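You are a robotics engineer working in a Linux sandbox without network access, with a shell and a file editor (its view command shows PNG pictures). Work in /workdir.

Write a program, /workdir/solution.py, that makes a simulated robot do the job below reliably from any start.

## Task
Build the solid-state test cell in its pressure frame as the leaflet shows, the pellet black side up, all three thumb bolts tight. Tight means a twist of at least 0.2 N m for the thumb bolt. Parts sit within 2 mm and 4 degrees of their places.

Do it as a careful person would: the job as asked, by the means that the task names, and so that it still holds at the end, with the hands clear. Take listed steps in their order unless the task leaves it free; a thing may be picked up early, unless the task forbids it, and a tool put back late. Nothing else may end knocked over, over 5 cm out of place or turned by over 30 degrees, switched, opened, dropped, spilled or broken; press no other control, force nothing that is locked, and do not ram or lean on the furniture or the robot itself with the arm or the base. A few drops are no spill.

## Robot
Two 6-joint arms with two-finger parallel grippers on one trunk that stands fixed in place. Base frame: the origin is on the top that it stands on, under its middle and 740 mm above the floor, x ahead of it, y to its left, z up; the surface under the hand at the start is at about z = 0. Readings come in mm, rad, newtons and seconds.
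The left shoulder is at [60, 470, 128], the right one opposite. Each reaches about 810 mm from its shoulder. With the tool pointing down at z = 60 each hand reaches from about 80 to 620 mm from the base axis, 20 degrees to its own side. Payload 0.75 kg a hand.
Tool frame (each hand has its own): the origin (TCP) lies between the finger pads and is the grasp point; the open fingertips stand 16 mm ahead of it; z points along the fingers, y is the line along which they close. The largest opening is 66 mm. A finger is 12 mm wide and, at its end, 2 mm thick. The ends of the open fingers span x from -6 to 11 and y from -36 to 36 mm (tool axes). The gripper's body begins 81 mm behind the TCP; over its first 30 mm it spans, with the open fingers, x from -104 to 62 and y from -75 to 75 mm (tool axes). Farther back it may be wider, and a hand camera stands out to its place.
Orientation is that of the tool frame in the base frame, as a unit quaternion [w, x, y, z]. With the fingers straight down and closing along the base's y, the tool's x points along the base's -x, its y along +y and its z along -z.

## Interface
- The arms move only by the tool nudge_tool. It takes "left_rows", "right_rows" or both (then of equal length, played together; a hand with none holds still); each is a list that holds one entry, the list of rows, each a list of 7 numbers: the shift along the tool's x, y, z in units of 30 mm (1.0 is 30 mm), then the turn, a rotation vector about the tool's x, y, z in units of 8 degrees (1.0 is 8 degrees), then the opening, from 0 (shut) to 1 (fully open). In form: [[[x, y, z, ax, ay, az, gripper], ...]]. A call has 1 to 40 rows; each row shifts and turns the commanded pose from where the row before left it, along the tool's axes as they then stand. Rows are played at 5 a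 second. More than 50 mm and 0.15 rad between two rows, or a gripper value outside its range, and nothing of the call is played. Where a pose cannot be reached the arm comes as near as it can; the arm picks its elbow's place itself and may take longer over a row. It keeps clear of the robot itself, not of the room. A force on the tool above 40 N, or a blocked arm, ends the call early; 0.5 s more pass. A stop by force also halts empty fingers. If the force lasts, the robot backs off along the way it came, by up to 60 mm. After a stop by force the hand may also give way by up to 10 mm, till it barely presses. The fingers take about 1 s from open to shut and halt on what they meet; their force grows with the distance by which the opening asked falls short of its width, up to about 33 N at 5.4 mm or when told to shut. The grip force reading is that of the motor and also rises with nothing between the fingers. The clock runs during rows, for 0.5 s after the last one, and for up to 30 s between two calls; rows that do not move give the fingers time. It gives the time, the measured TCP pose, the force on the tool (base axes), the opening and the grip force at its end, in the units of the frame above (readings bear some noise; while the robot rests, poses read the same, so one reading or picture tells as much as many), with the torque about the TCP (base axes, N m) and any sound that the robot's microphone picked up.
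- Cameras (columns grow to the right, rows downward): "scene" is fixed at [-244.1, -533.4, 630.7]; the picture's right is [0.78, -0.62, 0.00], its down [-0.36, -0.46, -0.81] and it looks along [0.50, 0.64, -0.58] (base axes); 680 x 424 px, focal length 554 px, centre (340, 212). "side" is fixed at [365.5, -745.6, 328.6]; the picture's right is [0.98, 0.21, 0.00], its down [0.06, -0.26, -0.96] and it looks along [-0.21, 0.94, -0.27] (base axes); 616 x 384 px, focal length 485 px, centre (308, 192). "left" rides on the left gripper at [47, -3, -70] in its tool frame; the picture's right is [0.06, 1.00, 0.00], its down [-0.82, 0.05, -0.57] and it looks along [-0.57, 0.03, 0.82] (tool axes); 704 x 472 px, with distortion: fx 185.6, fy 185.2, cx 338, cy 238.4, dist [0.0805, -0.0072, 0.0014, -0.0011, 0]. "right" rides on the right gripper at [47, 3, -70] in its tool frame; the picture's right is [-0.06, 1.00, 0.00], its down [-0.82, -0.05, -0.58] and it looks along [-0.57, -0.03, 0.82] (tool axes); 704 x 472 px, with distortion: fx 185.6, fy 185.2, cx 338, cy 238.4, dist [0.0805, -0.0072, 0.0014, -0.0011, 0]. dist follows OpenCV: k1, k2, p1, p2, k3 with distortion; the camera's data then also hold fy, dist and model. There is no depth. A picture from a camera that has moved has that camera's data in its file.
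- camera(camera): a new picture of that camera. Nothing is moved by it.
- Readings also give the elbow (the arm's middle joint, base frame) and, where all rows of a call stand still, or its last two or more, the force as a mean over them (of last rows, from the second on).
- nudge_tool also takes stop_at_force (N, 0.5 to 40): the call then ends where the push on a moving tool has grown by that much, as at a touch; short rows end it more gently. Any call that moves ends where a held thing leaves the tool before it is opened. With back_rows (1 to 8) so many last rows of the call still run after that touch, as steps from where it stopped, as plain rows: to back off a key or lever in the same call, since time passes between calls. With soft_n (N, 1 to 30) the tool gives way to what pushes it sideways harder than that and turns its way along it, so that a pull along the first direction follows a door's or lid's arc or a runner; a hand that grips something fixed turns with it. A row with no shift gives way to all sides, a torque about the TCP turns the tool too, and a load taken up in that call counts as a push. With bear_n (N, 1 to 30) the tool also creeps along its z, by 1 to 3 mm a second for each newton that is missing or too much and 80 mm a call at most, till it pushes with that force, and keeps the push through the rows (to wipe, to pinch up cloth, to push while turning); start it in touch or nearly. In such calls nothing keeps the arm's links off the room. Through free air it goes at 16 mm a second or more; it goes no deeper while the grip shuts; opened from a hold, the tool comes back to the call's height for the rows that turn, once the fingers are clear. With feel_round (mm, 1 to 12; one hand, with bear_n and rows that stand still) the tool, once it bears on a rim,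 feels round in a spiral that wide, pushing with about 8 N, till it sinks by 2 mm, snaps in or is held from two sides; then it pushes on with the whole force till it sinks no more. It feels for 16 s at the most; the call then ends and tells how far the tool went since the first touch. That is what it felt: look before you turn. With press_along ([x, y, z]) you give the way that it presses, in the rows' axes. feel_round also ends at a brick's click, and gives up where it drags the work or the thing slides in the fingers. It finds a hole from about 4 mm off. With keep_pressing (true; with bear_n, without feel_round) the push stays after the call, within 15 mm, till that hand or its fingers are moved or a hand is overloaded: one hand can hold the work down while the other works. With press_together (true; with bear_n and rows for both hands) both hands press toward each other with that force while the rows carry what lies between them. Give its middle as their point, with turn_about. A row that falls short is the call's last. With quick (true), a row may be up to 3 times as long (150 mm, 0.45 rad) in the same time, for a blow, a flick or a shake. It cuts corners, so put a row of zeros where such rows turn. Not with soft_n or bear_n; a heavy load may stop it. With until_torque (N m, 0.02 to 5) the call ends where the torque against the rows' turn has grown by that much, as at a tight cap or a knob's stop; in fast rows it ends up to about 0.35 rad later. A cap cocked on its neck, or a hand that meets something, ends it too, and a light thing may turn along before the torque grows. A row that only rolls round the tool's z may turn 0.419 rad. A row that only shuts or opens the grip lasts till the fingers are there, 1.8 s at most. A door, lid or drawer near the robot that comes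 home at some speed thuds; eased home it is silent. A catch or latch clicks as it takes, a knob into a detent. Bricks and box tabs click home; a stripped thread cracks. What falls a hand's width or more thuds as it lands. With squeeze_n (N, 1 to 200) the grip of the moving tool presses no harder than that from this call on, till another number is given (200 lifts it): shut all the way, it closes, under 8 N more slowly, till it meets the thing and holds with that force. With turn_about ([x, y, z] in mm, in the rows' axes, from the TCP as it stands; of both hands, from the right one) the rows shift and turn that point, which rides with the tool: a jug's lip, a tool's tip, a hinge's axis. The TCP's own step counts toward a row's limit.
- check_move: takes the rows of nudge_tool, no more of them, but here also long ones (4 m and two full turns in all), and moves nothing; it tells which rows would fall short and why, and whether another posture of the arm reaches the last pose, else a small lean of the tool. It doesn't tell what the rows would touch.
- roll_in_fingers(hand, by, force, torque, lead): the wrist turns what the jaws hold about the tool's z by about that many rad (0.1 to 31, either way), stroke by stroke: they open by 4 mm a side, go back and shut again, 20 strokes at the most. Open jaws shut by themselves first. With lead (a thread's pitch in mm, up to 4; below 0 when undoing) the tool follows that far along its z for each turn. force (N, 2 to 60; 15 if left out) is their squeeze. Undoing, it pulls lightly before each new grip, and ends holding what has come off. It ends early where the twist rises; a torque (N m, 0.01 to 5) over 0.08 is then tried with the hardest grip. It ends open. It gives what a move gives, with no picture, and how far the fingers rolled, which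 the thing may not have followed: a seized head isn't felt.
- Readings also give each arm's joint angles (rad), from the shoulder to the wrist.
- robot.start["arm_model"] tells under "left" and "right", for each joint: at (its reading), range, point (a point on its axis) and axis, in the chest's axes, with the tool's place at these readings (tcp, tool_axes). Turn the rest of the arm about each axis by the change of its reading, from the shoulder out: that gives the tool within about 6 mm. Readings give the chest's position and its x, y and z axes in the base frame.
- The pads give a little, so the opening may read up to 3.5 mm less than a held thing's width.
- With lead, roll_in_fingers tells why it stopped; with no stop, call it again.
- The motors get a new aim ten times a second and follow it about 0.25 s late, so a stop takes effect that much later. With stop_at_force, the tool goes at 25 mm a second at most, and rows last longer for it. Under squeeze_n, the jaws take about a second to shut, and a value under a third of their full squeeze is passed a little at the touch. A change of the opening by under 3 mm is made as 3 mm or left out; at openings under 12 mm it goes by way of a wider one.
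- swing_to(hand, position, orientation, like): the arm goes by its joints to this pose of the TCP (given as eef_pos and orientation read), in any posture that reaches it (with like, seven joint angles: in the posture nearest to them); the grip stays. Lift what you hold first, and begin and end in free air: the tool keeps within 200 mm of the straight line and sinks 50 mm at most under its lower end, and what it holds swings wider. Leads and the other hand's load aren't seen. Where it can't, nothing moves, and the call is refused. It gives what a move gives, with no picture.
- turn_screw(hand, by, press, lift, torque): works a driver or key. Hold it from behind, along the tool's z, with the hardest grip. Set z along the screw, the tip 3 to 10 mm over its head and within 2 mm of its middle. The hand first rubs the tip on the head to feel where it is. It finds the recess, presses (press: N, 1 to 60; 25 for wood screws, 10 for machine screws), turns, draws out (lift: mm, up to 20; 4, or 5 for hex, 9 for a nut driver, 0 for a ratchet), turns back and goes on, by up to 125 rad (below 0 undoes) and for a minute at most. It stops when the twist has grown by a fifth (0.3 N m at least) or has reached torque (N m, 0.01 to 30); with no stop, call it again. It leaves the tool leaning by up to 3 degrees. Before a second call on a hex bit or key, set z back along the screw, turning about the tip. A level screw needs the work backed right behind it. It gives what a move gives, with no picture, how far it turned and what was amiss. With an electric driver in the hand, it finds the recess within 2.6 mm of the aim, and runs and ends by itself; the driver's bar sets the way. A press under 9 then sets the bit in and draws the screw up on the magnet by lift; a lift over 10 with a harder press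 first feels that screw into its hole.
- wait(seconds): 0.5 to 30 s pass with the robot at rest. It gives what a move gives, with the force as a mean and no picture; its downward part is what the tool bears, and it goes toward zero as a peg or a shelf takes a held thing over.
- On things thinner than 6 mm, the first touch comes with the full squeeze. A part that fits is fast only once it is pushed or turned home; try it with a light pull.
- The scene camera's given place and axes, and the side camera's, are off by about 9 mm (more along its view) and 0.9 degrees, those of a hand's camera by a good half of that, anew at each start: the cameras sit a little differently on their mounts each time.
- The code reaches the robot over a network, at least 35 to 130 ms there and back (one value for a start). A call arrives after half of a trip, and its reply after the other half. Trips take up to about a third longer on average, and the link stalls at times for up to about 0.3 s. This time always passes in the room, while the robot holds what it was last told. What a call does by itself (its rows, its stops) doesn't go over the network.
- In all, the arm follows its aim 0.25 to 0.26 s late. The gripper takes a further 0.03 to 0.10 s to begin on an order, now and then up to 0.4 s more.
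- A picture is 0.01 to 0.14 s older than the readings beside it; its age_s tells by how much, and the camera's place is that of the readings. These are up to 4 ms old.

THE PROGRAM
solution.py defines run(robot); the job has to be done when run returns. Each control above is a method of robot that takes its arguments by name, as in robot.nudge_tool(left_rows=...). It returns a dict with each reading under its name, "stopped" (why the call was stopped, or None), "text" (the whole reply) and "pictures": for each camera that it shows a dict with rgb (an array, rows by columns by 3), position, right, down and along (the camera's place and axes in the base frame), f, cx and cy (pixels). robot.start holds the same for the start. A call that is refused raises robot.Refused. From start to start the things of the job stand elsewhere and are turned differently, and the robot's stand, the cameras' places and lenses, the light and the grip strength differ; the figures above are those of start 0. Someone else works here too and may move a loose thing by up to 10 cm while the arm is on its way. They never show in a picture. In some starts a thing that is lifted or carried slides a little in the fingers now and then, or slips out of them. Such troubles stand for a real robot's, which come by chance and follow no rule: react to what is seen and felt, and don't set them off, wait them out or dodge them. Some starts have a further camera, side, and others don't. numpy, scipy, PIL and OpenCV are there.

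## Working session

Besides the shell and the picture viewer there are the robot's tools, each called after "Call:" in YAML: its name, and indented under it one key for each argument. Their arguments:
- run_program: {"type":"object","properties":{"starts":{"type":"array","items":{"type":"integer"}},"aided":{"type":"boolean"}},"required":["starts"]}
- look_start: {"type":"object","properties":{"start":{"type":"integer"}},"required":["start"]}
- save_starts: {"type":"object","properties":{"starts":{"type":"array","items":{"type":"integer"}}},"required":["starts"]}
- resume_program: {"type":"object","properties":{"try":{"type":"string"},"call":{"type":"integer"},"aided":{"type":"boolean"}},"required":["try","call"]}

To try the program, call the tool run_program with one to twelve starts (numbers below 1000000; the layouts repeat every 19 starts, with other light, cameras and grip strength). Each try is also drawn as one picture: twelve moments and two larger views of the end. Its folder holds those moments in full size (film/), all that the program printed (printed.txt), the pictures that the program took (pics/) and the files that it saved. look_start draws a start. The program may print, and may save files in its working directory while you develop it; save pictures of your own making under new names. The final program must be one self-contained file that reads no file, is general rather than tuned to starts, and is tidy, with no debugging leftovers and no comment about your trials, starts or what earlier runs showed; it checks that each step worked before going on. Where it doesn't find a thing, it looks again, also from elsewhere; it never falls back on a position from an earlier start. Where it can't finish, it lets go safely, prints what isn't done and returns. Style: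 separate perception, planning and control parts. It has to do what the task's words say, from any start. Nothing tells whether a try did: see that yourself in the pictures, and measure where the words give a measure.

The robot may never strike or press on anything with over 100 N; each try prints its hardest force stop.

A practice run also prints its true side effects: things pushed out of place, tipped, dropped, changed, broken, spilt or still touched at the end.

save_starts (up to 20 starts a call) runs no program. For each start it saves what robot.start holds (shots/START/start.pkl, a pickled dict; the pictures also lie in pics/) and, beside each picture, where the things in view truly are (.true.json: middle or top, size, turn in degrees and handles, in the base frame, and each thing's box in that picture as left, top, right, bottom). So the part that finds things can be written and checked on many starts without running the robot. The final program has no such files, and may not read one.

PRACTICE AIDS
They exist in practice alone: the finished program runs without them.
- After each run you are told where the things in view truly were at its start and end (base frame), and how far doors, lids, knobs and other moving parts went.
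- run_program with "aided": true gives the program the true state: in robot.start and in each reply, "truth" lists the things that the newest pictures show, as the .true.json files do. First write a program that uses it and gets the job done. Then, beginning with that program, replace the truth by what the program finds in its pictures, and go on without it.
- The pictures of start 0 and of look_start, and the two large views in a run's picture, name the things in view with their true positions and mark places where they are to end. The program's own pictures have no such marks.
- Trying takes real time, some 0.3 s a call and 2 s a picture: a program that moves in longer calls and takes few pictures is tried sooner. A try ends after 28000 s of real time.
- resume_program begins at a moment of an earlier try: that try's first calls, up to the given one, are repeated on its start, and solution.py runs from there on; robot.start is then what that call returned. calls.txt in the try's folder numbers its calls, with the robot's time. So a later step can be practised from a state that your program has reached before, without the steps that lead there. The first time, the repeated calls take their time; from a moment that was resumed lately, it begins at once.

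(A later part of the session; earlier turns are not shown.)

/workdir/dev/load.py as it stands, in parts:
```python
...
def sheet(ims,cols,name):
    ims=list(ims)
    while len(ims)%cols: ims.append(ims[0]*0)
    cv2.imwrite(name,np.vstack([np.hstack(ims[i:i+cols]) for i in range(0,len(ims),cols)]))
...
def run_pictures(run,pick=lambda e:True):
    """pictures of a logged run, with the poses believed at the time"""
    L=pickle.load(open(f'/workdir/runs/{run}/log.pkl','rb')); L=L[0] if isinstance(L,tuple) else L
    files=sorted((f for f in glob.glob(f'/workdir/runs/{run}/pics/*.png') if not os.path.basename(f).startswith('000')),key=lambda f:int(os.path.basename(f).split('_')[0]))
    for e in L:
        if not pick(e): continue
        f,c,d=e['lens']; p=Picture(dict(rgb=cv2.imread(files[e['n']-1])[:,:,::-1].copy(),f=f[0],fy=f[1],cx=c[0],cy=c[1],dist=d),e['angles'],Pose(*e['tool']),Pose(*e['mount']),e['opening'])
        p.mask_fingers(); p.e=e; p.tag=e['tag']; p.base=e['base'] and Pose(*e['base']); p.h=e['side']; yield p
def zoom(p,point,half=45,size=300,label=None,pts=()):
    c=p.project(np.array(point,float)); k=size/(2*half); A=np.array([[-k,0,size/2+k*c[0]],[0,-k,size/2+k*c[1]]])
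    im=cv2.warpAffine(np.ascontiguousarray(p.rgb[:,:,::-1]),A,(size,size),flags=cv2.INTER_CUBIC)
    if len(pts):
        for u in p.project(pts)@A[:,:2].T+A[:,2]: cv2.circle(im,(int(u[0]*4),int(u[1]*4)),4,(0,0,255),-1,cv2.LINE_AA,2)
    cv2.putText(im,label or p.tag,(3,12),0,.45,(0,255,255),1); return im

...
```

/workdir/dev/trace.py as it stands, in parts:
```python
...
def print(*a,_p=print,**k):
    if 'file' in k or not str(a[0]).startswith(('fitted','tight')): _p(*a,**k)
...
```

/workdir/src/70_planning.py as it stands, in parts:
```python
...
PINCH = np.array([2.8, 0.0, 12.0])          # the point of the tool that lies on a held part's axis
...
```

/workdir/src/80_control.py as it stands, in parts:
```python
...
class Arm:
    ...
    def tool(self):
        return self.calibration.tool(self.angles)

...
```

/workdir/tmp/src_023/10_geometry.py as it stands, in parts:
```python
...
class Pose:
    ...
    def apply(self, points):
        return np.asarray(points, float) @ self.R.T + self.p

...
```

```bash
cd /workdir; grep -h -B2 "floor" runs/025_start*/notes.txt | grep -E "TAKE|floor" | awk '/TAKE/{t=$3" "$4" "$5" "$6" "$7" "$8" "$9" "$10} /floor/{print t, $3, $4}' | cut -c1-110 | head -90
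```

```text
lower seal ring left 0 [323.93, 210.79, 22.0] 2.03 8.3
lower seal ring left 12 [325.65, 212.9, 12.0] 2.53 5.0
lower seal ring left 0 [321.71, 255.97, 27.0] -5.92 0.1
lower seal ring left 20 [225.61, 117.97, 21.0] -5.7 1.1
lower seal ring left 20 [226.11, 117.93, 21.0] -6.44 0.0
lower seal ring left 20 [226.11, 117.93, 21.0] 0.89 10.2
lower seal ring left 8 [129.49, 124.95, 0.0] 0.74 6.2
lower seal ring left -8 [127.86, 122.63, 0.0] 0.77 7.0
lower seal ring left 12 [126.09, 124.61, 0.0] 0.76 4.7
lower seal ring right 4 [280.17, 74.5, 22.0] 2.6 4.2
lower seal ring right 4 [280.17, 74.5, 22.0] 1.53 6.7
pellet left 8 [294.05, 163.21, 22.0] to [186.7, 2.02 8.2
pellet right 0 [185.87, -64.03, 81.0] to [186.7, 0.13 4.3
pellet right 0 [184.58, -64.26, 81.0] to [186.7, -0.38 5.4
pellet right 0 [184.2, -64.0, 81.0] to [186.7, 0.12 6.6
pellet right 0 [184.96, -64.61, 81.0] to [186.7, 0.15 6.4
pellet right 0 [185.13, -64.96, 81.0] to [186.7, 0.06 5.3
pellet right 0 [184.84, -65.1, 81.0] to [186.7, -0.41 5.5
pellet right 0 [184.43, -65.37, 81.0] to [186.7, 0.1 5.4
pellet right 0 [184.99, -65.65, 81.0] to [186.7, -2.07 4.7
lower seal ring left 0 [316.3, 173.86, 22.0] 3.18 5.2
lower seal ring left 0 [316.3, 173.86, 22.0] 1.07 6.8
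pellet left 0 [286.63, 257.89, 22.0] to [211.93, 3.55 7.8
upper seal ring left 0 [300.74, 217.63, 22.0] 3.21 7.1
upper seal ring left 0 [300.74, 217.63, 22.0] -0.53 4.6
lower seal ring left 0 [358.03, 152.42, 22.0] 3.27 4.6
lower seal ring left 0 [362.21, 197.83, 27.0] -6.21 0.0
lower seal ring right 0 [226.14, 5.14, 65.0] -7.08 0.8
lower seal ring right 0 [226.14, 5.14, 65.0] 0.3 13.4
pellet left 0 [371.85, 239.92, 22.0] to [227.77, 3.38 9.2
upper seal ring left -8 [356.6, 148.66, 12.0] 3.53 6.1
lower seal ring left 0 [361.15, 127.57, 22.0] 2.3 7.1
pellet left 0 [372.37, 216.9, 22.0] to [277.99, 2.41 5.0
pellet left 0 [373.47, 216.16, 22.0] to [277.99, 2.28 5.4
pellet left 0 [373.64, 217.38, 22.0] to [277.99, 2.24 6.1
pellet right 0 [278.35, -31.16, 81.0] to [277.99, -1.05 5.7
pellet right 0 [278.94, -32.07, 81.0] to [277.99, -0.96 5.2
pellet right 0 [279.1, -32.2, 81.0] to [277.99, -0.59 7.5
pellet right 0 [279.17, -31.79, 81.0] to [277.99, -0.85 6.6
pellet right 0 [279.63, -32.0, 81.0] to [277.99, -1.18 6.5
pellet left 0 [279.31, -31.79, 81.0] to [277.99, -0.49 7.5
lower seal ring left 0 [316.73, 143.15, 22.0] 2.15 7.6
pellet left 0 [325.28, 232.34, 22.0] to [286.44, 2.34 7.4
upper seal ring left 0 [321.23, 189.26, 22.0] 2.2 5.9
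lower seal ring right 4 [203.1, 72.35, 22.0] 2.13 6.7
lower seal ring right 4 [203.1, 72.35, 22.0] 2.07 4.6
pellet left -4 [202.2, 161.9, 22.0] to [180.91, 2.63 5.9
upper seal ring left -4 [202.65, 117.69, 22.0] 2.62 11.4
upper seal ring left -4 [202.65, 117.69, 22.0] 0.26 4.9
lower seal ring left -8 [272.58, 198.57, 22.0] 2.26 8.3
lower seal ring left -8 [272.86, 198.57, 12.0] 2.31 5.5
lower seal ring left -8 [272.74, 244.53, 27.0] -6.5 0.3
lower seal ring left -16 [139.47, 71.97, 39.0] -5.87 0.3
lower seal ring left -8 [272.2, 245.18, 27.0] -5.71 2.0
lower seal ring left 25 [113.66, 95.41, 21.0] 1.47 7.5
lower seal ring left 25 [113.66, 95.41, 21.0] 0.74 11.9
lower seal ring left -8 [129.94, 199.93, 0.0] 0.56 8.3
lower seal ring left -8 [130.98, 199.5, 0.0] 0.64 6.4
lower seal ring left -8 [130.98, 199.5, 0.0] 0.52 7.6
lower seal ring left 0 [320.9, 75.85, 22.0] 2.79 8.2
lower seal ring left -8 [329.17, 83.2, 12.0] 3.28 6.0
lower seal ring left 0 [323.28, 121.23, 27.0] -5.64 1.6
lower seal ring left -16 [164.27, -51.12, 21.0] 0.18 7.2
lower seal ring left -16 [164.27, -51.12, 21.0] 2.73 7.9
lower seal ring left -16 [164.27, -51.12, 21.0] 0.69 4.7
lower seal ring left 0 [274.28, 174.67, 22.0] 2.26 8.7
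pellet left 0 [288.67, 263.03, 22.0] to [234.5, 2.07 8.8
upper seal ring left 0 [281.73, 220.03, 22.0] 2.21 7.4
lower seal ring left -16 [267.03, 186.32, 22.0] 3.67 6.5
pellet left 0 [252.08, 274.71, 22.0] to [205.0, 3.58 11.8
pellet left 0 [252.08, 274.71, 22.0] to [205.0, 2.23 5.8
pellet right 12 [204.91, 125.13, 0.0] to [155.82, 0.41 8.4
upper seal ring left -16 [258.89, 231.55, 22.0] 3.78 6.4
upper seal ring left -16 [258.89, 231.55, 22.0] 4.7 4.2
lower seal ring left 0 [426.14, 126.02, 22.0] 0.85 6.6
lower seal ring left 0 [420.49, 171.62, 27.0] -6.67 1.4
lower seal ring left 8 [431.96, 121.67, 12.0] 1.08 7.0
lower seal ring left 0 [426.69, 125.47, 12.0] 0.99 6.0
lower seal ring left 0 [426.76, 125.52, 12.0] 0.7 5.6
lower seal ring left 0 [419.42, 173.84, 27.0] -7.13 0.1
lower seal ring right 20 [289.62, -13.38, 21.0] -6.8 0.1
lower seal ring right 0 [297.27, -33.07, 65.0] -7.5 0.7
lower seal ring left -16 [289.64, -13.79, 21.0] -6.42 0.3
```

```bash
cd /workdir; cat src/60_search.py src/85_scout.py
```

```text
# =====================================================================
# Perception: searching the table
# =====================================================================

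TABLE = (np.array([-170.0, -640.0]), np.array([640.0, 640.0]))


def around(point, reach):
    return point[:2] - reach, point[:2] + reach


class Chart:
    """The edges that pictures show at one height, merged into a plan view, as vectors of twice their angle."""

    CELL = 2.0

    def __init__(self, pictures, height, region):
        self.corner = region[0]
        xs, ys = (np.arange(low, high, self.CELL) for low, high in zip(*region))
        grid = np.stack(np.meshgrid(xs, ys, [height], indexing="ij"), axis=-1)[:, :, 0]
        edges, weights = np.zeros(grid.shape[:2] + (2,), np.float32), np.zeros(grid.shape[:2], np.float32)
        for picture in pictures:
            pixels, sight = picture.project(grid), picture.camera.p - grid
            steepness = sight[..., 2] / np.linalg.norm(sight, axis=-1)
            weight = (picture.shows(pixels) * (steepness > 0.45) * steepness ** 3).astype(np.float32)
            weight = cv2.erode(weight, np.ones((3, 3), np.uint8))
            plan = cv2.remap(cv2.GaussianBlur(picture.colours, (0, 0), 0.7), pixels.astype(np.float32), None, cv2.INTER_LINEAR)
            gx, gy = (cv2.Sobel(plan, -1, *order) / (4 * plan[:, :, :1] + 320) for order in ((0, 1), (1, 0)))
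            double = np.dstack([(gx * gx - gy * gy).sum(axis=2), 2 * (gx * gy).sum(axis=2)])
            strength = np.sqrt(np.linalg.norm(double, axis=2))
            edges += unit(double) * (np.minimum(strength / 0.12, 1.0) * weight)[..., None]
            weights += weight
        self.edges = edges / np.maximum(weights, 0.15)[..., None]

    def places(self, curves, period):
        """The poses at which a flat outline, which repeats with this turn, lies best on the edges."""
        points, tangents = curves
        half = int(np.linalg.norm(points[:, :2], axis=1).max() / self.CELL) + 2
        padded = np.pad(self.edges, ((half, half), (half, half), (0, 0)))
        yaws = np.arange(0.0, period, 1.5 / half) if period else np.zeros(1)
        best, best_yaw = np.full(self.edges.shape[:2], -1.0), np.zeros(self.edges.shape[:2])
        for yaw in yaws:
            cells = np.round((points @ rot_z(yaw).T)[:, :2] / self.CELL).astype(int) + half
            double = 2 * (np.arctan2(tangents[:, 1], tangents[:, 0]) + yaw) + np.pi
            stamp = np.zeros((2 * half + 1, 2 * half + 1, 2), np.float32)
            np.add.at(stamp, tuple(cells.T), np.c_[np.cos(double), np.sin(double)] / len(points))
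            score = cv2.matchTemplate(padded, stamp, cv2.TM_CCORR)
            best_yaw[score > best], best = yaw, np.maximum(best, score)
        peaks = np.argwhere((best == cv2.dilate(best, np.ones((9, 9), np.uint8))) & (best > 0.12))
        kept = []
        for cell in sorted(map(tuple, peaks), key=lambda cell: -best[cell])[:600]:
            if len(kept) < 50 and all(apart(cell, other) > 0.4 * half for other in kept):
                kept.append(cell)
        return [Pose(at_height(self.corner + self.CELL * np.array(cell), 0.0), rot_z(best_yaw[cell])) for cell in kept]


def best_views(pictures, shape, pose, count, blockers=()):
    """The pictures that show most of a shape, largest."""
    def worth(picture):
        points, _ = visible_outline(picture, shape, pose, blockers)
        share = len(points) / len(shape.outline(pose.local(picture.camera.p))[0])
        sight = picture.camera.p - pose.p
        return (share > 0.4) * share ** 2 * sight[2] / (sight @ sight)

    rated = sorted(((worth(picture), i) for i, picture in enumerate(pictures)), reverse=True)
    return [pictures[i] for value, i in rated[:count] if value > 0]


def examine(pictures, shape, pose, turn=0.001, slack=4.0, blockers=()):
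    """Fits an upright shape near a pose in several pictures at once."""
    fits = [fit_pose(picture, shape, pose, [slack, slack, 1.0, 0.003, 0.003, turn], slack, blockers, tries=1)
            for picture in pictures]
    if not fits:
        return Fit(pose)
    changes, supports = np.array([pose.change_to(fit.pose) for fit in fits]), np.array([fit.support for fit in fits])
    change = np.average(changes, axis=0, weights=supports ** 3 + 1e-6) * [1, 1, 0, 0, 0, 1]
    agreed = supports * np.exp(-(np.linalg.norm(changes[:, :2] - change[:2], axis=1) / 6.0) ** 2)
    return Fit(pose.varied(change), float(np.sort(agreed)[-2:].mean()), max(fit.points for fit in fits))


def table_colour(picture):
    grid = np.stack(np.meshgrid(np.arange(-60.0, 420, 12), np.arange(-400.0, 400, 12), [0.0]), axis=-1).reshape(-1, 3)
    pixels = picture.project(grid)
    colours = picture.rgb[tuple(pixels[picture.shows(pixels)][:, ::-1].round().astype(int).T)] + 1.0
    if len(colours) < 20:
        return np.array([115.0, 130.0, 105.0])
    greenness = colours[:, 1] / colours[:, [0, 2]].max(axis=1) * (colours[:, 1] > 45)
    return np.median(colours[greenness >= np.median(greenness)], axis=0)


def tint(pictures, points):
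    """Lightness, redness and yellowness at some points, beside those of the table."""
    found = []
    for picture in pictures:
        pixels = picture.project(points)
        pixels = pixels[picture.shows(pixels)].round().astype(int)
        if len(pixels):
            r, g, b = np.log((picture.rgb[pixels[:, 1], pixels[:, 0]] + 8.0) / (table_colour(picture) + 8.0)).T
            found.append(np.median([(r + g + b) / 3, r - g, (r + g) / 2 - b], axis=1))
    return np.median(found, axis=0) if found else np.full(3, 9.0)


class Look:
    """How a shape shows from above: its edge at one height, and the tint, with its spread, at some points."""

    def __init__(self, shape, level, period, probe, usual, spread):
        self.shape, self.level, self.period = shape, level, period
        self.probe, self.usual, self.spread = probe[0], np.array(usual), np.array(spread)
        self.edge = tuple(part[np.abs(shape.edges[0][:, 2] - level) < 1.0] for part in shape.edges)

    def likeness(self, pictures, pose):
        excess = np.abs(tint(pictures, pose.apply(self.probe)) - self.usual) / self.spread - 0.6
        return float(np.exp(-np.square(np.maximum(excess, 0.0)).sum()))


LOOKS = {look.shape: look for look in (
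    Look(BASE, BASE_TOP, 90 * DEG, circle(30, BASE_TOP), (0.0, 0.1, -0.1), (3.0, 0.15, 0.25)),
    Look(LEAFLET, 4.0, 180 * DEG, segment((30, -190, 56), (30, 190, 56)), (0.3, 0.12, -0.04), (0.6, 0.1, 0.15)),
    Look(RACK, 27.0, 180 * DEG, segment((-70, 0, 27), (70, 0, 27)), (-0.08, -0.02, -0.29), (0.4, 0.1, 0.15)),
    Look(TRAY, 12.0, 180 * DEG, segment((-85, 19, 12), (85, 19, 12)), (-0.03, -0.02, -0.29), (0.4, 0.1, 0.15)),
    Look(PLATE, PLATE_TOP, 120 * DEG, circle(24, PLATE_TOP), (-0.05, -0.14, -0.58), (0.5, 0.2, 0.3)),
    Look(CUP, 14.0, 0.0, circle(10, 11), (0.55, 0.1, -0.08), (0.4, 0.1, 0.15)),
    Look(CAP, 14.0, 0.0, circle(12, 14), (-0.55, 0.11, -0.11), (0.6, 0.1, 0.15)),
    Look(BODY, 38.0, 0.0, circle(13.4, 38), (0.17, 0.21, 0.22), (0.4, 0.1, 0.2)),
    Look(BRASS_PISTON, 23.5, 0.0, circle(9, 24), (-0.2, 0.3, 1.0), (1.0, 0.25, 0.6)),
    Look(JACKET, 24.0, 0.0, circle(8, 22), (-0.7, 0.02, -0.02), (0.8, 0.12, 0.18)),
    Look(STEEL_PISTON, 12.0, 0.0, circle(12, 12), (0.0, 0.09, -0.1), (1.0, 0.1, 0.16)),
    Look(RING, 3.2, 0.0, circle(9, 4), (0.0, 0.8, 0.5), (0.7, 0.5, 0.5)),
    Look(PELLET, 6.2, 0.0, circle(3, 6), (-0.65, 0.13, -0.08), (0.6, 0.15, 0.2)),
    Look(SLEEVE, 91.0, 0.0, circle(5.2, 91), (0.5, 0.12, -0.05), (0.5, 0.12, 0.18)),
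    Look(BOLT, 119.0, 0.0, circle(8, 119), (0.0, 0.09, -0.1), (1.2, 0.12, 0.2)))}


def recognise(pictures, shape, pose, solids, slack=4.0):
    """Examines a shape near a pose, by its outline and its colour."""
    look = LOOKS[shape]
    blockers = [(other, place) for other, place in solids if apart(place.p, pose.p) < other.radius + 100]
    views = best_views(pictures, shape, pose, 3, blockers)
    fit = examine(views, shape, pose, 0.05 if look.period else 0.001, slack, blockers)
    fit.support *= look.likeness(views, fit.pose)
    return fit


def floor_under(point, solids):
    return max([place.p[2] + shape.height for shape, place in solids
                if shape.distance(place.local(point)[None, :2])[0] < 4.0], default=0.0)


def search(pictures, shape, region, solids, floor=0.0):
    """The best sighting of a shape that stands upright on the table, or on a known solid of this height."""
    look = LOOKS[shape]
    free = [pose.shifted(UP * floor) for pose in Chart(pictures, floor + look.level, region).places(look.edge, look.period)
            if abs(floor_under(pose.p, solids) - floor) < 2.0]
    return best_of(recognise(pictures, shape, pose, solids) for pose in free[:6])


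def best_of(fits):
    return max(fits, key=lambda fit: fit.support, default=Fit(None))


def orient(pictures, pose, period, marks):
    """Of the turns that leave an outline the same, the one at which its marks (shape, place on it) show."""
    def worth(turned):
        places = [(shape, turned @ Pose(place)) for shape, place in marks]
        return sum(examine(best_views(pictures, *mark, 3), *mark, slack=2.5).support for mark in places)

    return max((Pose(pose.p, pose.R @ rot_z(turn)) for turn in np.arange(0.0, 2 * np.pi - 0.01, period)), key=worth)


def search_leaflet(pictures, solids):
    """The foot of the leaflet is a long bright edge; its sides tell where along that line it stands."""
    look, fits = LOOKS[LEAFLET], []
    for foot in Chart(pictures, look.level, TABLE).places(look.edge, look.period)[:20]:
        foot = Pose(foot.p, foot.R @ rot_z(np.pi if foot.R[:, 0] @ foot.p < 0 else 0.0))
        if len(fits) < 9 and look.likeness(best_views(pictures, LEAFLET, foot, 3), foot) > 0.5:
            fits += [recognise(pictures, LEAFLET, foot @ Pose([0, along, 0]), solids, 25.0) for along in (0, -45, 45)]
    return best_of(fits)


def spot_base(pictures):
    """Sightings (picture, fit) of the base that agree, in pictures whose poses may be some degrees off."""
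    found = []
    for picture in pictures:
        chart = Chart([picture], BASE_TOP, around(picture.camera.p, 280.0))
        for pose in chart.places(joined([BASE.edges, RECESS.edges]), 90 * DEG)[:2]:
            fit = fit_pose(picture, BASE, pose, [15.0] * 3 + [0.06] * 3, 8.0, tries=2)
            recess = fit_pose(picture, RECESS, fit.pose, [0.8] * 3 + [0.001] * 3)
            if fit.support > 0.75 and fit.points > 90 and recess.support > 0.6 and fit.pose.tilt < 12 * DEG:
                found.append((picture, fit))
    groups = [[(picture, fit) for picture, fit in found if apart(fit.pose.p, other.pose.p) < 70] for _, other in found]
    group = max(groups, key=lambda group: sum(fit.support ** 4 * fit.points for _, fit in group), default=[])
    for _, fit in group:
        turn = fit.pose.yaw - group[0][1].pose.yaw
        fit.pose = Pose(fit.pose.p, fit.pose.R @ rot_z(wrap(turn, 90 * DEG) - turn))
    return group


def tool_doubt(tool, spreads):
    """Covariance of a pose, from spreads along and about the axes of a tool."""
    turn = np.kron(np.eye(2), tool.R)
    return turn @ np.diag(np.square(spreads)) @ turn.T


def see_loose(picture, thing, place, world, search, height_doubt):
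    """Fits a part that rests near a place."""
    shape, slack = thing.kind.shape, max(3.0, 0.7 * search)
    doubt = [slack, slack, height_doubt, 0.001, 0.001, 0.08 if shape is PLATE else 0.001]
    return fit_pose(picture, shape, place, doubt, search, world.blockers(place.p, [thing]))


def pivoted(tool, pose, angle):
    """A held part's pose after it has swung between the pads."""
    pivot, turn = tool.apply(PINCH), rotation(tool.R[:, 1] * angle)
    return Pose(pivot + turn @ (pose.p - pivot), turn @ pose.R)


def see_held(picture, hold, world):
    """Fits the part in the fingers, which may have slid or pivoted between the pads."""
    shape, expected = hold.kind.shape, picture.tool @ hold.pose
    blockers, spin = world.blockers(expected.p, [hold.thing]), 0.02 if shape is PLATE else 0.012
    fit = fit_pose(picture, shape, expected, tool_doubt(picture.tool, [1.0, 0.8, 0.7, 0.012, 0.012, spin]), 3.0, blockers)
    if fit.support < hold.support - 0.12:
        slide = 0.4 if hold.kind.thin else 3.0
        doubt = tool_doubt(picture.tool, [slide, 1.0, slide, 0.02, 0.08, spin])
        slid = best_of(fit_pose(picture, shape, pivoted(picture.tool, expected, angle), doubt, 2.7 * slide, blockers)
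                       for angle in (0.0, -0.1, 0.1))
        fit = slid if slid.support > fit.support + 0.1 else fit
    return fit


def shank_contrast(picture, bolt, angles):
    """How much a held bolt's shank stands out from what lies beside it, where its end would be at these swings."""
    poses = [pivoted(picture.tool, picture.tool @ bolt, angle) for angle in angles]
    ends = picture.project(np.array([pose.apply(2.7 * unit(pose.local(picture.camera.p) * [1, 1, 0])) for pose in poses]))
    pose = picture.tool @ bolt
    tip, further, beside = picture.project(np.array([pose.p, pose.apply(15.0 * UP), pose.p + 3.0 * picture.tool.R[:, 1]]))
    along, half = unit(tip - further), np.linalg.norm(beside - tip)
    sides = np.r_[-half - 3, -half - 2, np.linspace(-0.7, 0.7, 7) * half, half + 2, half + 3]
    grid = tip + ((ends - tip) @ along)[:, None, None] * along + sides[:, None] * along[::-1] * [1, -1]
    strip = cv2.remap(picture.colours, grid.astype(np.float32), None, cv2.INTER_LINEAR)
    left = strip[:, :2].mean(axis=1, keepdims=True)
    inside, across = strip[:, 2:-2] - left, strip[:, -2:].mean(axis=1, keepdims=True) - left
    share = np.clip((inside * across).sum(axis=2, keepdims=True) / (np.square(across).sum(axis=2, keepdims=True) + 1e-6), 0, 1)
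    contrast = np.sqrt(np.square(inside - share * across).sum(axis=2).mean(axis=1))
    return np.minimum(contrast / (0.5 * strip[:, :, 0].mean(axis=1) + 40), 0.25)


def see_bolt_tip(pictures, bolt):
    """A held bolt's pose in the tool's frame, swung so that it ends where the pictures show its tip."""
    angles, ramp = np.arange(-11.0, 11.1, 0.25) * DEG, np.linspace(0.3, 1.0, 12)
    contrast = np.mean([shank_contrast(picture, bolt, angles) for picture in pictures], axis=0)
    drop = np.correlate(contrast, np.r_[ramp, 0.0, -ramp[::-1]], "valid") / ramp.sum()
    angles = angles[len(ramp):-len(ramp)]
    best = np.argmax(drop * np.exp(-(angles / (10 * DEG)) ** 2))
    return pivoted(Pose(CENTRE), bolt, angles[best]) if drop[best] > 0.06 else bolt


def in_front(picture, world, point, hold, without):
    """What may hide things near a point, the held part included."""
    if hold is None:
        return world.blockers(point, without)
    return world.blockers(point, without + [hold.thing]) + [(hold.kind.shape, picture.tool @ hold.pose)]


def see_base(picture, world, hold=None):
    """The base as it lies in this picture, or None where it is hidden. Raises Missing where it has gone."""
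    blockers = in_front(picture, world, world.base.p, hold, [BASE])
    doubt = reading_doubt(picture, world.base.p, 1.5, 0.003) + np.diag(np.square([0, 0, 0, 0, 0, 0.01]))
    fit = fit_pose(picture, BASE, world.base, doubt, 4.0, blockers)
    if fit.points > 30 and fit.support < 0.6:
        fit = fit_pose(picture, BASE, world.base, doubt + np.diag(np.square([8, 8, 0, 0, 0, 0.08])), 15.0, blockers)
    if fit.points > 60 and fit.support < 0.4:
        raise Missing(BASE)
    return fit.pose if fit.points > 30 and fit.support > 0.6 else None


@lru_cache
def joint_shape(first, second=None):
    return first.shape if second is None else first.shape.under(second.shape, second.seat - first.seat)


def see_fitted(picture, things, expected, world, hold, slack):
    """Fits a part that sits in the frame, or two that sit in one another."""
    shape = joint_shape(*(thing.kind for thing in things))
    doubt = [slack, slack, 0.3 * slack, 0.003 * slack, 0.003 * slack, 0.015 if shape is PLATE else 0.001]
    return fit_pose(picture, shape, expected, doubt, 1.0 + slack, in_front(picture, world, expected.p, hold, things))


# =====================================================================
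# Control: looking for things
# =====================================================================

SURE = 0.5          # a search has found its thing from this support on


def make_room(arms, working=None):
    """Parks every arm but the working one."""
    for arm in arms:
        if arm is not working and np.linalg.norm(arm.tool.p - arm.planner.parking.p) > 60:
            arm.travel(arm.planner.parking)


class Scout:
    """Moves the hand cameras about, and keeps the world and the arms' calibrations up to date."""

    def __init__(self, arms, world):
        self.arms, self.world, self.taken = arms, world, []

    def visit(self, arm, tools):
        make_room(self.arms, arm)
        if arm.hold is None and arm.grip < OPEN:
            arm.set_fingers(OPEN)
        pictures = []
        for tool in tools:
            if arm.planner.route(arm.tool, tool, arm.opening, arm.hold) is not None:
                arm.travel(tool)
                pictures.append(arm.look())
        return pictures

    def survey(self):
        """Finds everything on the table, and the arms' errors."""
        for arm in self.arms:
            self.see_fingers(arm)
        for round_ in range(3):
            for arm in self.arms:
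                self.taken += [(arm.calibration, picture) for picture in self.visit(arm, arm.planner.overview(round_))]
            self.take_stock()
            if len(self.world.things) == len(LEAFLET_STEPS) and LEAFLET in self.world.fixtures:
                break
        if self.world.base is None or RACK not in self.world.fixtures:
            raise Trouble("the frame's base or the rack can't be found")
        for arm in reversed(self.arms):
            self.taken += [(arm.calibration, picture) for picture in self.visit(arm, arm.planner.base_views())]
        self.calibrate(8.0, 3.0)
        for thing in self.world.things:
            self.confirm(self.pictures, thing)
        self.taken = []

    @property
    def pictures(self):
        return [picture for _, picture in self.taken]

    def see_fingers(self, arm):
        for opening in (40.0, OPEN):
            arm.set_fingers(opening)
            picture = arm.look()
            fit = find_fingertips(picture)
            if fit.support > 0.6:
                arm.calibration.note_fingers(picture, fit)
        calibrate([arm.calibration], Pose(CENTRE))

    def calibrate(self, *searches):
        """Sights the base anew in all pictures, ever more narrowly, and fits the arms' errors to that."""
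        for reach in searches:
            for arm in self.arms:
                arm.calibration.base_sightings = []
            blockers = self.world.blockers(self.world.base.p, [BASE])
            for calibration, picture in self.taken:
                fit = fit_pose(picture, BASE, self.world.base, [0.6 * reach] * 3 + [0.015 + 0.0015 * reach] * 3, reach, blockers)
                if fit.support > 0.7 and fit.support * fit.points > 60:
                    calibration.note_base(picture, fit)
            self.solve()

    def solve(self):
        self.world.move_base(calibrate([arm.calibration for arm in self.arms], self.world.base))
        for calibration, picture in self.taken:
            picture.tool, picture.mount = calibration.tool(picture.angles), calibration.mount
            picture.mask_fingers()

    def take_stock(self):
        world, pictures = self.world, self.pictures
        if world.base is None:
            for picture, fit in spot_base(pictures):
                self.taken[pictures.index(picture)][0].note_base(picture, fit)
                world.move_base(fit.pose)
            if world.base is None:
                return
            self.solve()
        self.calibrate(35.0, 15.0, 5.0)
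        world.move_base(orient(pictures, world.base, 90 * DEG, [(SOCKET, place) for place in BOLT_PLACES]))
        for holder, contents in CONTENTS.items():
            fit = Fit(None) if holder in world.fixtures else search(pictures, holder, TABLE, world.solids())
            if fit.support > SURE:
                pose = orient(pictures, fit.pose, 180 * DEG, [(kind.shape, place) for kind, place in contents])
                world.fixtures[holder] = pose
                world.things += [Thing(kind, pose @ Pose(place), holder) for kind, place in contents]
        fit = search_leaflet(pictures, world.solids([LEAFLET]))
        if fit.support > SURE:
            world.fixtures[LEAFLET] = fit.pose
        for kind in LOOSE:
            if not any(thing.kind is kind for thing in world.things):
                fit = search(pictures, kind.shape, TABLE, world.solids())
                if fit.support > SURE:
                    world.things.append(Thing(kind, fit.pose))

    def confirm(self, pictures, thing):
        fit = recognise(pictures, thing.kind.shape, thing.pose, self.world.solids([thing]))
        if fit.support > SURE:
            thing.pose = fit.pose
        return fit.support > SURE

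    def look_round(self, point, distance, count):
        """Pictures of the place round a point, by the arm that has the better views."""
        arms = [arm for arm in self.arms if arm.hold is not None] or self.arms
        views = [(arm, arm.planner.viewpoints(point, distance, count, OPEN, arm.hold)) for arm in arms]
        arm, tools = max(views, key=lambda view: len(view[1]) - apart(view[0].tool.p, point) / 1000)
        return self.visit(arm, tools)

    def search_rounds(self, point):
        """Ever more pictures and wider regions round a point."""
        pictures = self.look_round(at_height(point, 20.0), 230.0, 3)
        yield pictures, around(point, 150.0)
        for round_ in range(2):
            for arm in self.arms:
                pictures = pictures + self.visit(arm, arm.planner.overview(round_))
            yield pictures, TABLE

    def find_base(self):
        world = self.world
        for pictures, region in self.search_rounds(world.base.p):
            fit = search(pictures, BASE, region, world.solids([BASE] + [thing for thing in world.things if thing.fitted]))
            if fit.support > SURE:
                world.move_base(Pose(fit.pose.p, rot_z(world.base.yaw + wrap(fit.pose.yaw - world.base.yaw, 90 * DEG))))
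                return
        raise Trouble("the base can't be found again")

    def find(self, thing):
        """Looks for a part that was moved or has fallen."""
        for pictures, region in self.search_rounds(thing.pose.p):
            if thing.holder is not None:
                self.follow_holder(pictures, thing.holder, region)
            if self.confirm(pictures, thing) or self.find_upright(pictures, thing, region):
                return
        raise Trouble("the %s can't be found standing upright" % thing.kind.name)

    def follow_holder(self, pictures, holder, region):
        world, before = self.world, self.world.fixtures[holder]
        fit = search(pictures, holder, region, world.solids([holder] + [t for t in world.things if t.holder is holder]))
        if fit.support > SURE and apart(fit.pose.p, before.p) > 5.0:
            world.move_holder(holder, Pose(fit.pose.p, rot_z(before.yaw + wrap(fit.pose.yaw - before.yaw, 180 * DEG))))

    def find_upright(self, pictures, thing, region):
        solids = self.world.solids([thing])
        floors = {0.0} | {float(round(pose.p[2] + shape.height)) for shape, pose in solids if isinstance(shape, Slab)
                          or apart(pose.p, self.world.base.p) < 5}
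        fit = best_of(search(pictures, thing.kind.shape, region, solids, floor) for floor in floors)
        if fit.support > SURE:
            thing.pose, thing.holder = fit.pose, None
        return fit.support > SURE
```

```bash
cd /workdir; python3 - <<'E'
import json,glob
f=sorted(glob.glob('shots/0/pics/*.true.json'))[0]
d=json.load(open(f))
for t in (d if isinstance(d,list) else d.get('things',d)): print(str(t)[:230])
E
cat dev/z.py dev/load.py
```

```text
{'name': 'pressure frame base', 'centre': [244.0, 105.0, 11.0], 'size': [124.0, 124.0, 21.0], 'yaw': 1.0, 'tilt': 0, 'foot_top_z': [0.0, 21.0], 'box': [109, -14, 262, 97]}
{'name': 'white insulator cup', 'centre': [195.0, 322.0, 7.0], 'size': [40.0, 40.0, 14.0], 'yaw': -180.0, 'tilt': 0, 'foot_top_z': [0.0, 14.0], 'box': [383, -2, 414, 13]}
{'name': 'steel piston', 'centre': [198.0, 261.0, 19.0], 'size': [32.0, 32.0, 38.0], 'yaw': 146.0, 'tilt': 0, 'foot_top_z': [0.0, 38.0]}
{'name': 'seal ring', 'centre': [324.0, 256.0, 24.0], 'size': [22.0, 22.0, 4.0], 'yaw': -91.0, 'tilt': 0, 'foot_top_z': [22.0, 26.0], 'box': [318, 117, 335, 137]}
{'name': 'cell body', 'centre': [-5.0, 295.0, 19.0], 'size': [40.0, 40.0, 38.0], 'yaw': 170.0, 'tilt': 0, 'foot_top_z': [0.0, 38.0]}
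{'name': 'steel jacket', 'centre': [136.0, -28.0, 12.0], 'size': [40.0, 40.0, 24.0], 'yaw': 67.0, 'tilt': 0, 'foot_top_z': [0.0, 24.0]}
{'name': 'cell pellet', 'centre': [325.0, 300.0, 25.0], 'size': [13.0, 13.0, 6.0], 'yaw': -91.0, 'tilt': 0, 'foot_top_z': [22.0, 28.0], 'box': [354, 126, 364, 137]}
{'name': 'seal ring', 'centre': [323.0, 210.0, 24.0], 'size': [22.0, 22.0, 4.0], 'yaw': -91.0, 'tilt': 0, 'foot_top_z': [22.0, 26.0], 'box': [283, 110, 301, 131]}
{'name': 'brass piston', 'centre': [318.0, 545.0, 12.0], 'size': [32.0, 32.0, 24.0], 'yaw': -144.0, 'tilt': 0, 'foot_top_z': [0.0, 24.0], 'box': [517, 128, 554, 157]}
{'name': 'black insulator cap', 'centre': [391.0, -222.0, 7.0], 'size': [40.0, 40.0, 14.0], 'yaw': -67.0, 'tilt': 0, 'foot_top_z': [0.0, 14.0], 'box': [-52, 103, -20, 138]}
{'name': 'pressure plate', 'centre': [111.0, -152.0, 14.0], 'size': [106.0, 96.0, 28.0], 'yaw': -51.0, 'tilt': 0, 'foot_top_z': [0.0, 28.0]}
{'name': 'spacer sleeve', 'centre': [252.0, -25.0, 54.0], 'size': [14.0, 13.0, 91.0], 'yaw': -87.0, 'tilt': 0, 'foot_top_z': [8.0, 99.0], 'box': [-9, -23, 29, -9]}
{'name': 'spacer sleeve', 'centre': [255.0, -77.0, 54.0], 'size': [14.0, 13.0, 91.0], 'yaw': -87.0, 'tilt': 0, 'foot_top_z': [8.0, 99.0], 'box': [-59, -26, -38, -19]}
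{'name': 'spacer sleeve', 'centre': [258.0, -129.0, 54.0], 'size': [14.0, 13.0, 91.0], 'yaw': -87.0, 'tilt': 0, 'foot_top_z': [8.0, 99.0]}
{'name': 'thumb bolt', 'centre': [299.0, -23.0, 63.0], 'size': [26.0, 26.0, 119.0], 'yaw': -87.0, 'tilt': 1, 'foot_top_z': [3.0, 123.0], 'box': [-56, 21, 67, 57]}
{'name': 'thumb bolt', 'centre': [304.0, -76.0, 63.0], 'size': [26.0, 26.0, 119.0], 'yaw': -87.0, 'tilt': 1, 'foot_top_z': [3.0, 123.0], 'box': [-56, 31, 8, 49]}
exec(open('/workdir/dev/load.py').read())
# usage: z.py run half height n1 n2 ...  (zoom on the base's middle at that height)
run,half,h=sys.argv[1],float(sys.argv[2]),float(sys.argv[3]); ns=[int(a) for a in sys.argv[4:]]
P=list(run_pictures(run,lambda e:e['n'] in ns))
sheet([zoom(p,at_height(p.base.p,h),half,400,'#%d %s'%(p.e['n'],p.tag)) for p in P],min(4,len(P)),'/workdir/tmp/z.png')
import glob,pickle,sys
for f in sorted(glob.glob('/workdir/src/*.py')): exec(compile(open(f).read(),f,'exec'))
np.set_printoptions(linewidth=220,suppress=True,precision=2)
def old_pictures(run):
    """pictures of the early data runs with nominal poses"""
    L=pickle.load(open(f'/workdir/runs/{run}/log.pkl','rb')); st=L[0]['r']; last=st; out=[]
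    K={h:Kinematics(st['arm_model'][h],np.array([0,0,128.])) for h in('left','right')}
    rd=lambda r,h:np.array(r[h+'_joint angles'])[JOINTS]*K[h].signs
    M={h:Pose(st[h+'_eef_pos'],Rotation.from_quat(np.roll(st[h+'_orientation'],-1)).as_matrix()).inverse()@camera_pose(st['pictures'][h]) for h in K}
    for e in L:
        if 'left_eef_pos' in e['r']: last=e['r']
        if e['call']=='camera' and e['kw']['camera'] in K:
            h=e['kw']['camera']; a=rd(last,h)
            p=Picture(e['r']['pictures'][h],a,K[h].forward(a),M[h],last[h+'_opening']); p.h=h; p.tag=e['tag']; p.truth=e['r'].get('truth'); out.append(p)
    return out,K,M,st
def sheet(ims,cols,name):
    ims=list(ims)
    while len(ims)%cols: ims.append(ims[0]*0)
    cv2.imwrite(name,np.vstack([np.hstack(ims[i:i+cols]) for i in range(0,len(ims),cols)]))
def crop(pic,pts,size=300,half=None,extra=(),centre=None):
    uv=pic.project(pts); c=(uv.min(0)+uv.max(0))/2 if centre is None else centre; half=half or np.ptp(uv,axis=0).max()/2+8; k=size/(2*half)
    A=np.array([[k,0,size/2-k*c[0]],[0,k,size/2-k*c[1]]]); im=cv2.warpAffine(np.ascontiguousarray(pic.rgb[:,:,::-1]),A,(size,size),flags=cv2.INTER_CUBIC)
    for col,P in[((0,0,255),pts)]+list(extra):
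        if len(P):
            for u in pic.project(P)@A[:,:2].T+A[:,2]: cv2.circle(im,(int(u[0]*4),int(u[1]*4)),4,col,-1,cv2.LINE_AA,2)
    return im

def old_calibrated(st_,fingers=True):
    P,K,M,st=old_pictures(f'011_start{st_}'); C={h:Calibration(K[h],M[h]) for h in K}
    t=[t for t in st['truth'] if t['name']=='pressure frame base'][0]; base=Pose(at_height(t['centre'],0),rot_z(t['yaw']*DEG))
    def update():
        for p in P: p.tool=C[p.h].tool(p.angles); p.mount=C[p.h].mount; p.mask_fingers()
    if fingers:
        for h in K:
            for p in [p for p in P if p.h==h and p.tag=='survey'][:2]:
                f=find_fingertips(p)
                if f.support>.6: C[h].note_fingers(p,f)
        base=calibrate(list(C.values()),base)
    update()
    for search,doubt in((35,[15]*3+[.05]*3),(4,[3]*3+[.02]*3)):
        for h in K: C[h].base_sightings=[]
        for p in P:
            f=fit_pose(p,BASE,base,doubt,search); p.basefit=f
            if f.support*f.points>(100 if search>10 else 70) and f.support>.75: C[p.h].note_base(p,f)
        base=calibrate(list(C.values()),base); update()
    return P,C,base,st
def calibrated_pictures():
    D=pickle.load(open('/workdir/tmp/cal.pkl','rb'))
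    for s,(P,base,truth) in D.items():
        for p in P: p.start=s; p.base=base; yield p
def revive(p):
    q=Picture(dict(rgb=p.rgb,f=p.focal[0],fy=p.focal[1],cx=p.centre[0],cy=p.centre[1],dist=p.distortion),p.angles,p.tool,p.mount,p.opening); q.mask_fingers()
    for k in('tag','truth','h','start','base'): setattr(q,k,getattr(p,k,None))
    return q

import os
def run_pictures(run,pick=lambda e:True):
    """pictures of a logged run, with the poses believed at the time"""
    L=pickle.load(open(f'/workdir/runs/{run}/log.pkl','rb')); L=L[0] if isinstance(L,tuple) else L
    files=sorted((f for f in glob.glob(f'/workdir/runs/{run}/pics/*.png') if not os.path.basename(f).startswith('000')),key=lambda f:int(os.path.basename(f).split('_')[0]))
    for e in L:
        if not pick(e): continue
        f,c,d=e['lens']; p=Picture(dict(rgb=cv2.imread(files[e['n']-1])[:,:,::-1].copy(),f=f[0],fy=f[1],cx=c[0],cy=c[1],dist=d),e['angles'],Pose(*e['tool']),Pose(*e['mount']),e['opening'])
        p.mask_fingers(); p.e=e; p.tag=e['tag']; p.base=e['base'] and Pose(*e['base']); p.h=e['side']; yield p
def zoom(p,point,half=45,size=300,label=None,pts=()):
    c=p.project(np.array(point,float)); k=size/(2*half); A=np.array([[-k,0,size/2+k*c[0]],[0,-k,size/2+k*c[1]]])
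    im=cv2.warpAffine(np.ascontiguousarray(p.rgb[:,:,::-1]),A,(size,size),flags=cv2.INTER_CUBIC)
    if len(pts):
        for u in p.project(pts)@A[:,:2].T+A[:,2]: cv2.circle(im,(int(u[0]*4),int(u[1]*4)),4,(0,0,255),-1,cv2.LINE_AA,2)
    cv2.putText(im,label or p.tag,(3,12),0,.45,(0,255,255),1); return im

def survey_set(run,calibrated=True):
    """survey pictures with the run's final calibration recovered from its logged base pictures"""
    s=int(run.split('start')[1]); st=pickle.load(open(f'/workdir/shots/{s if s<38 else s%19}/start.pkl','rb'))
    class R: start=st
    W=World(); L=Link(R); A={h:Arm(L,h,W) for h in('left','right')}
    P=list(run_pictures(run,lambda e:e['tag'] in('survey','fingers','base')))
    for h in A: A[h].calibration.nominal_mount=[p for p in P if p.h==h][0].mount
    for p in P: p.arm=A[p.h]
    def update():
        for p in P: p.tool=p.arm.calibration.tool(p.angles); p.mount=p.arm.calibration.mount; p.mask_fingers()
    update()
    for p in P:
        if p.tag=='fingers':
            f=find_fingertips(p)
            if f.support>.6: p.arm.calibration.note_fingers(p,f)
    C=[a.calibration for a in A.values()]; base=calibrate(C,P[0].base); update()
    if calibrated:
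        for search,doubt in((35,[15]*3+[.05]*3),(4,[3]*3+[.02]*3)):
            for c in C: c.base_sightings=[]
            for p in P:
                if p.tag=='base' or calibrated=='all':
                    f=fit_pose(p,BASE,base,doubt,search)
                    if f.support*f.points>70 and f.support>.7: p.arm.calibration.note_base(p,f)
            base=calibrate(C,base); update()
    return P,A,base
```

```bash
cd /workdir; cat > dev/zp.py <<'E'
exec(open('/workdir/dev/load.py').read())
# usage: zp.py run half n1 n2 ...  (zoom on the pinch)
run,half=sys.argv[1],float(sys.argv[2]); ns=[int(a) for a in sys.argv[3:]]
P=list(run_pictures(run,lambda e:e['n'] in ns))
sheet([zoom(p,p.tool.apply(PINCH+[0,0,8]),half,400,'#%d %s'%(p.e['n'],p.tag)) for p in P],min(4,len(P)),'/workdir/tmp/z.png')
E
python3 dev/zp.py 025_start57 70 53 54 55 56 63 64 65 66
```

```text
(no output)
```

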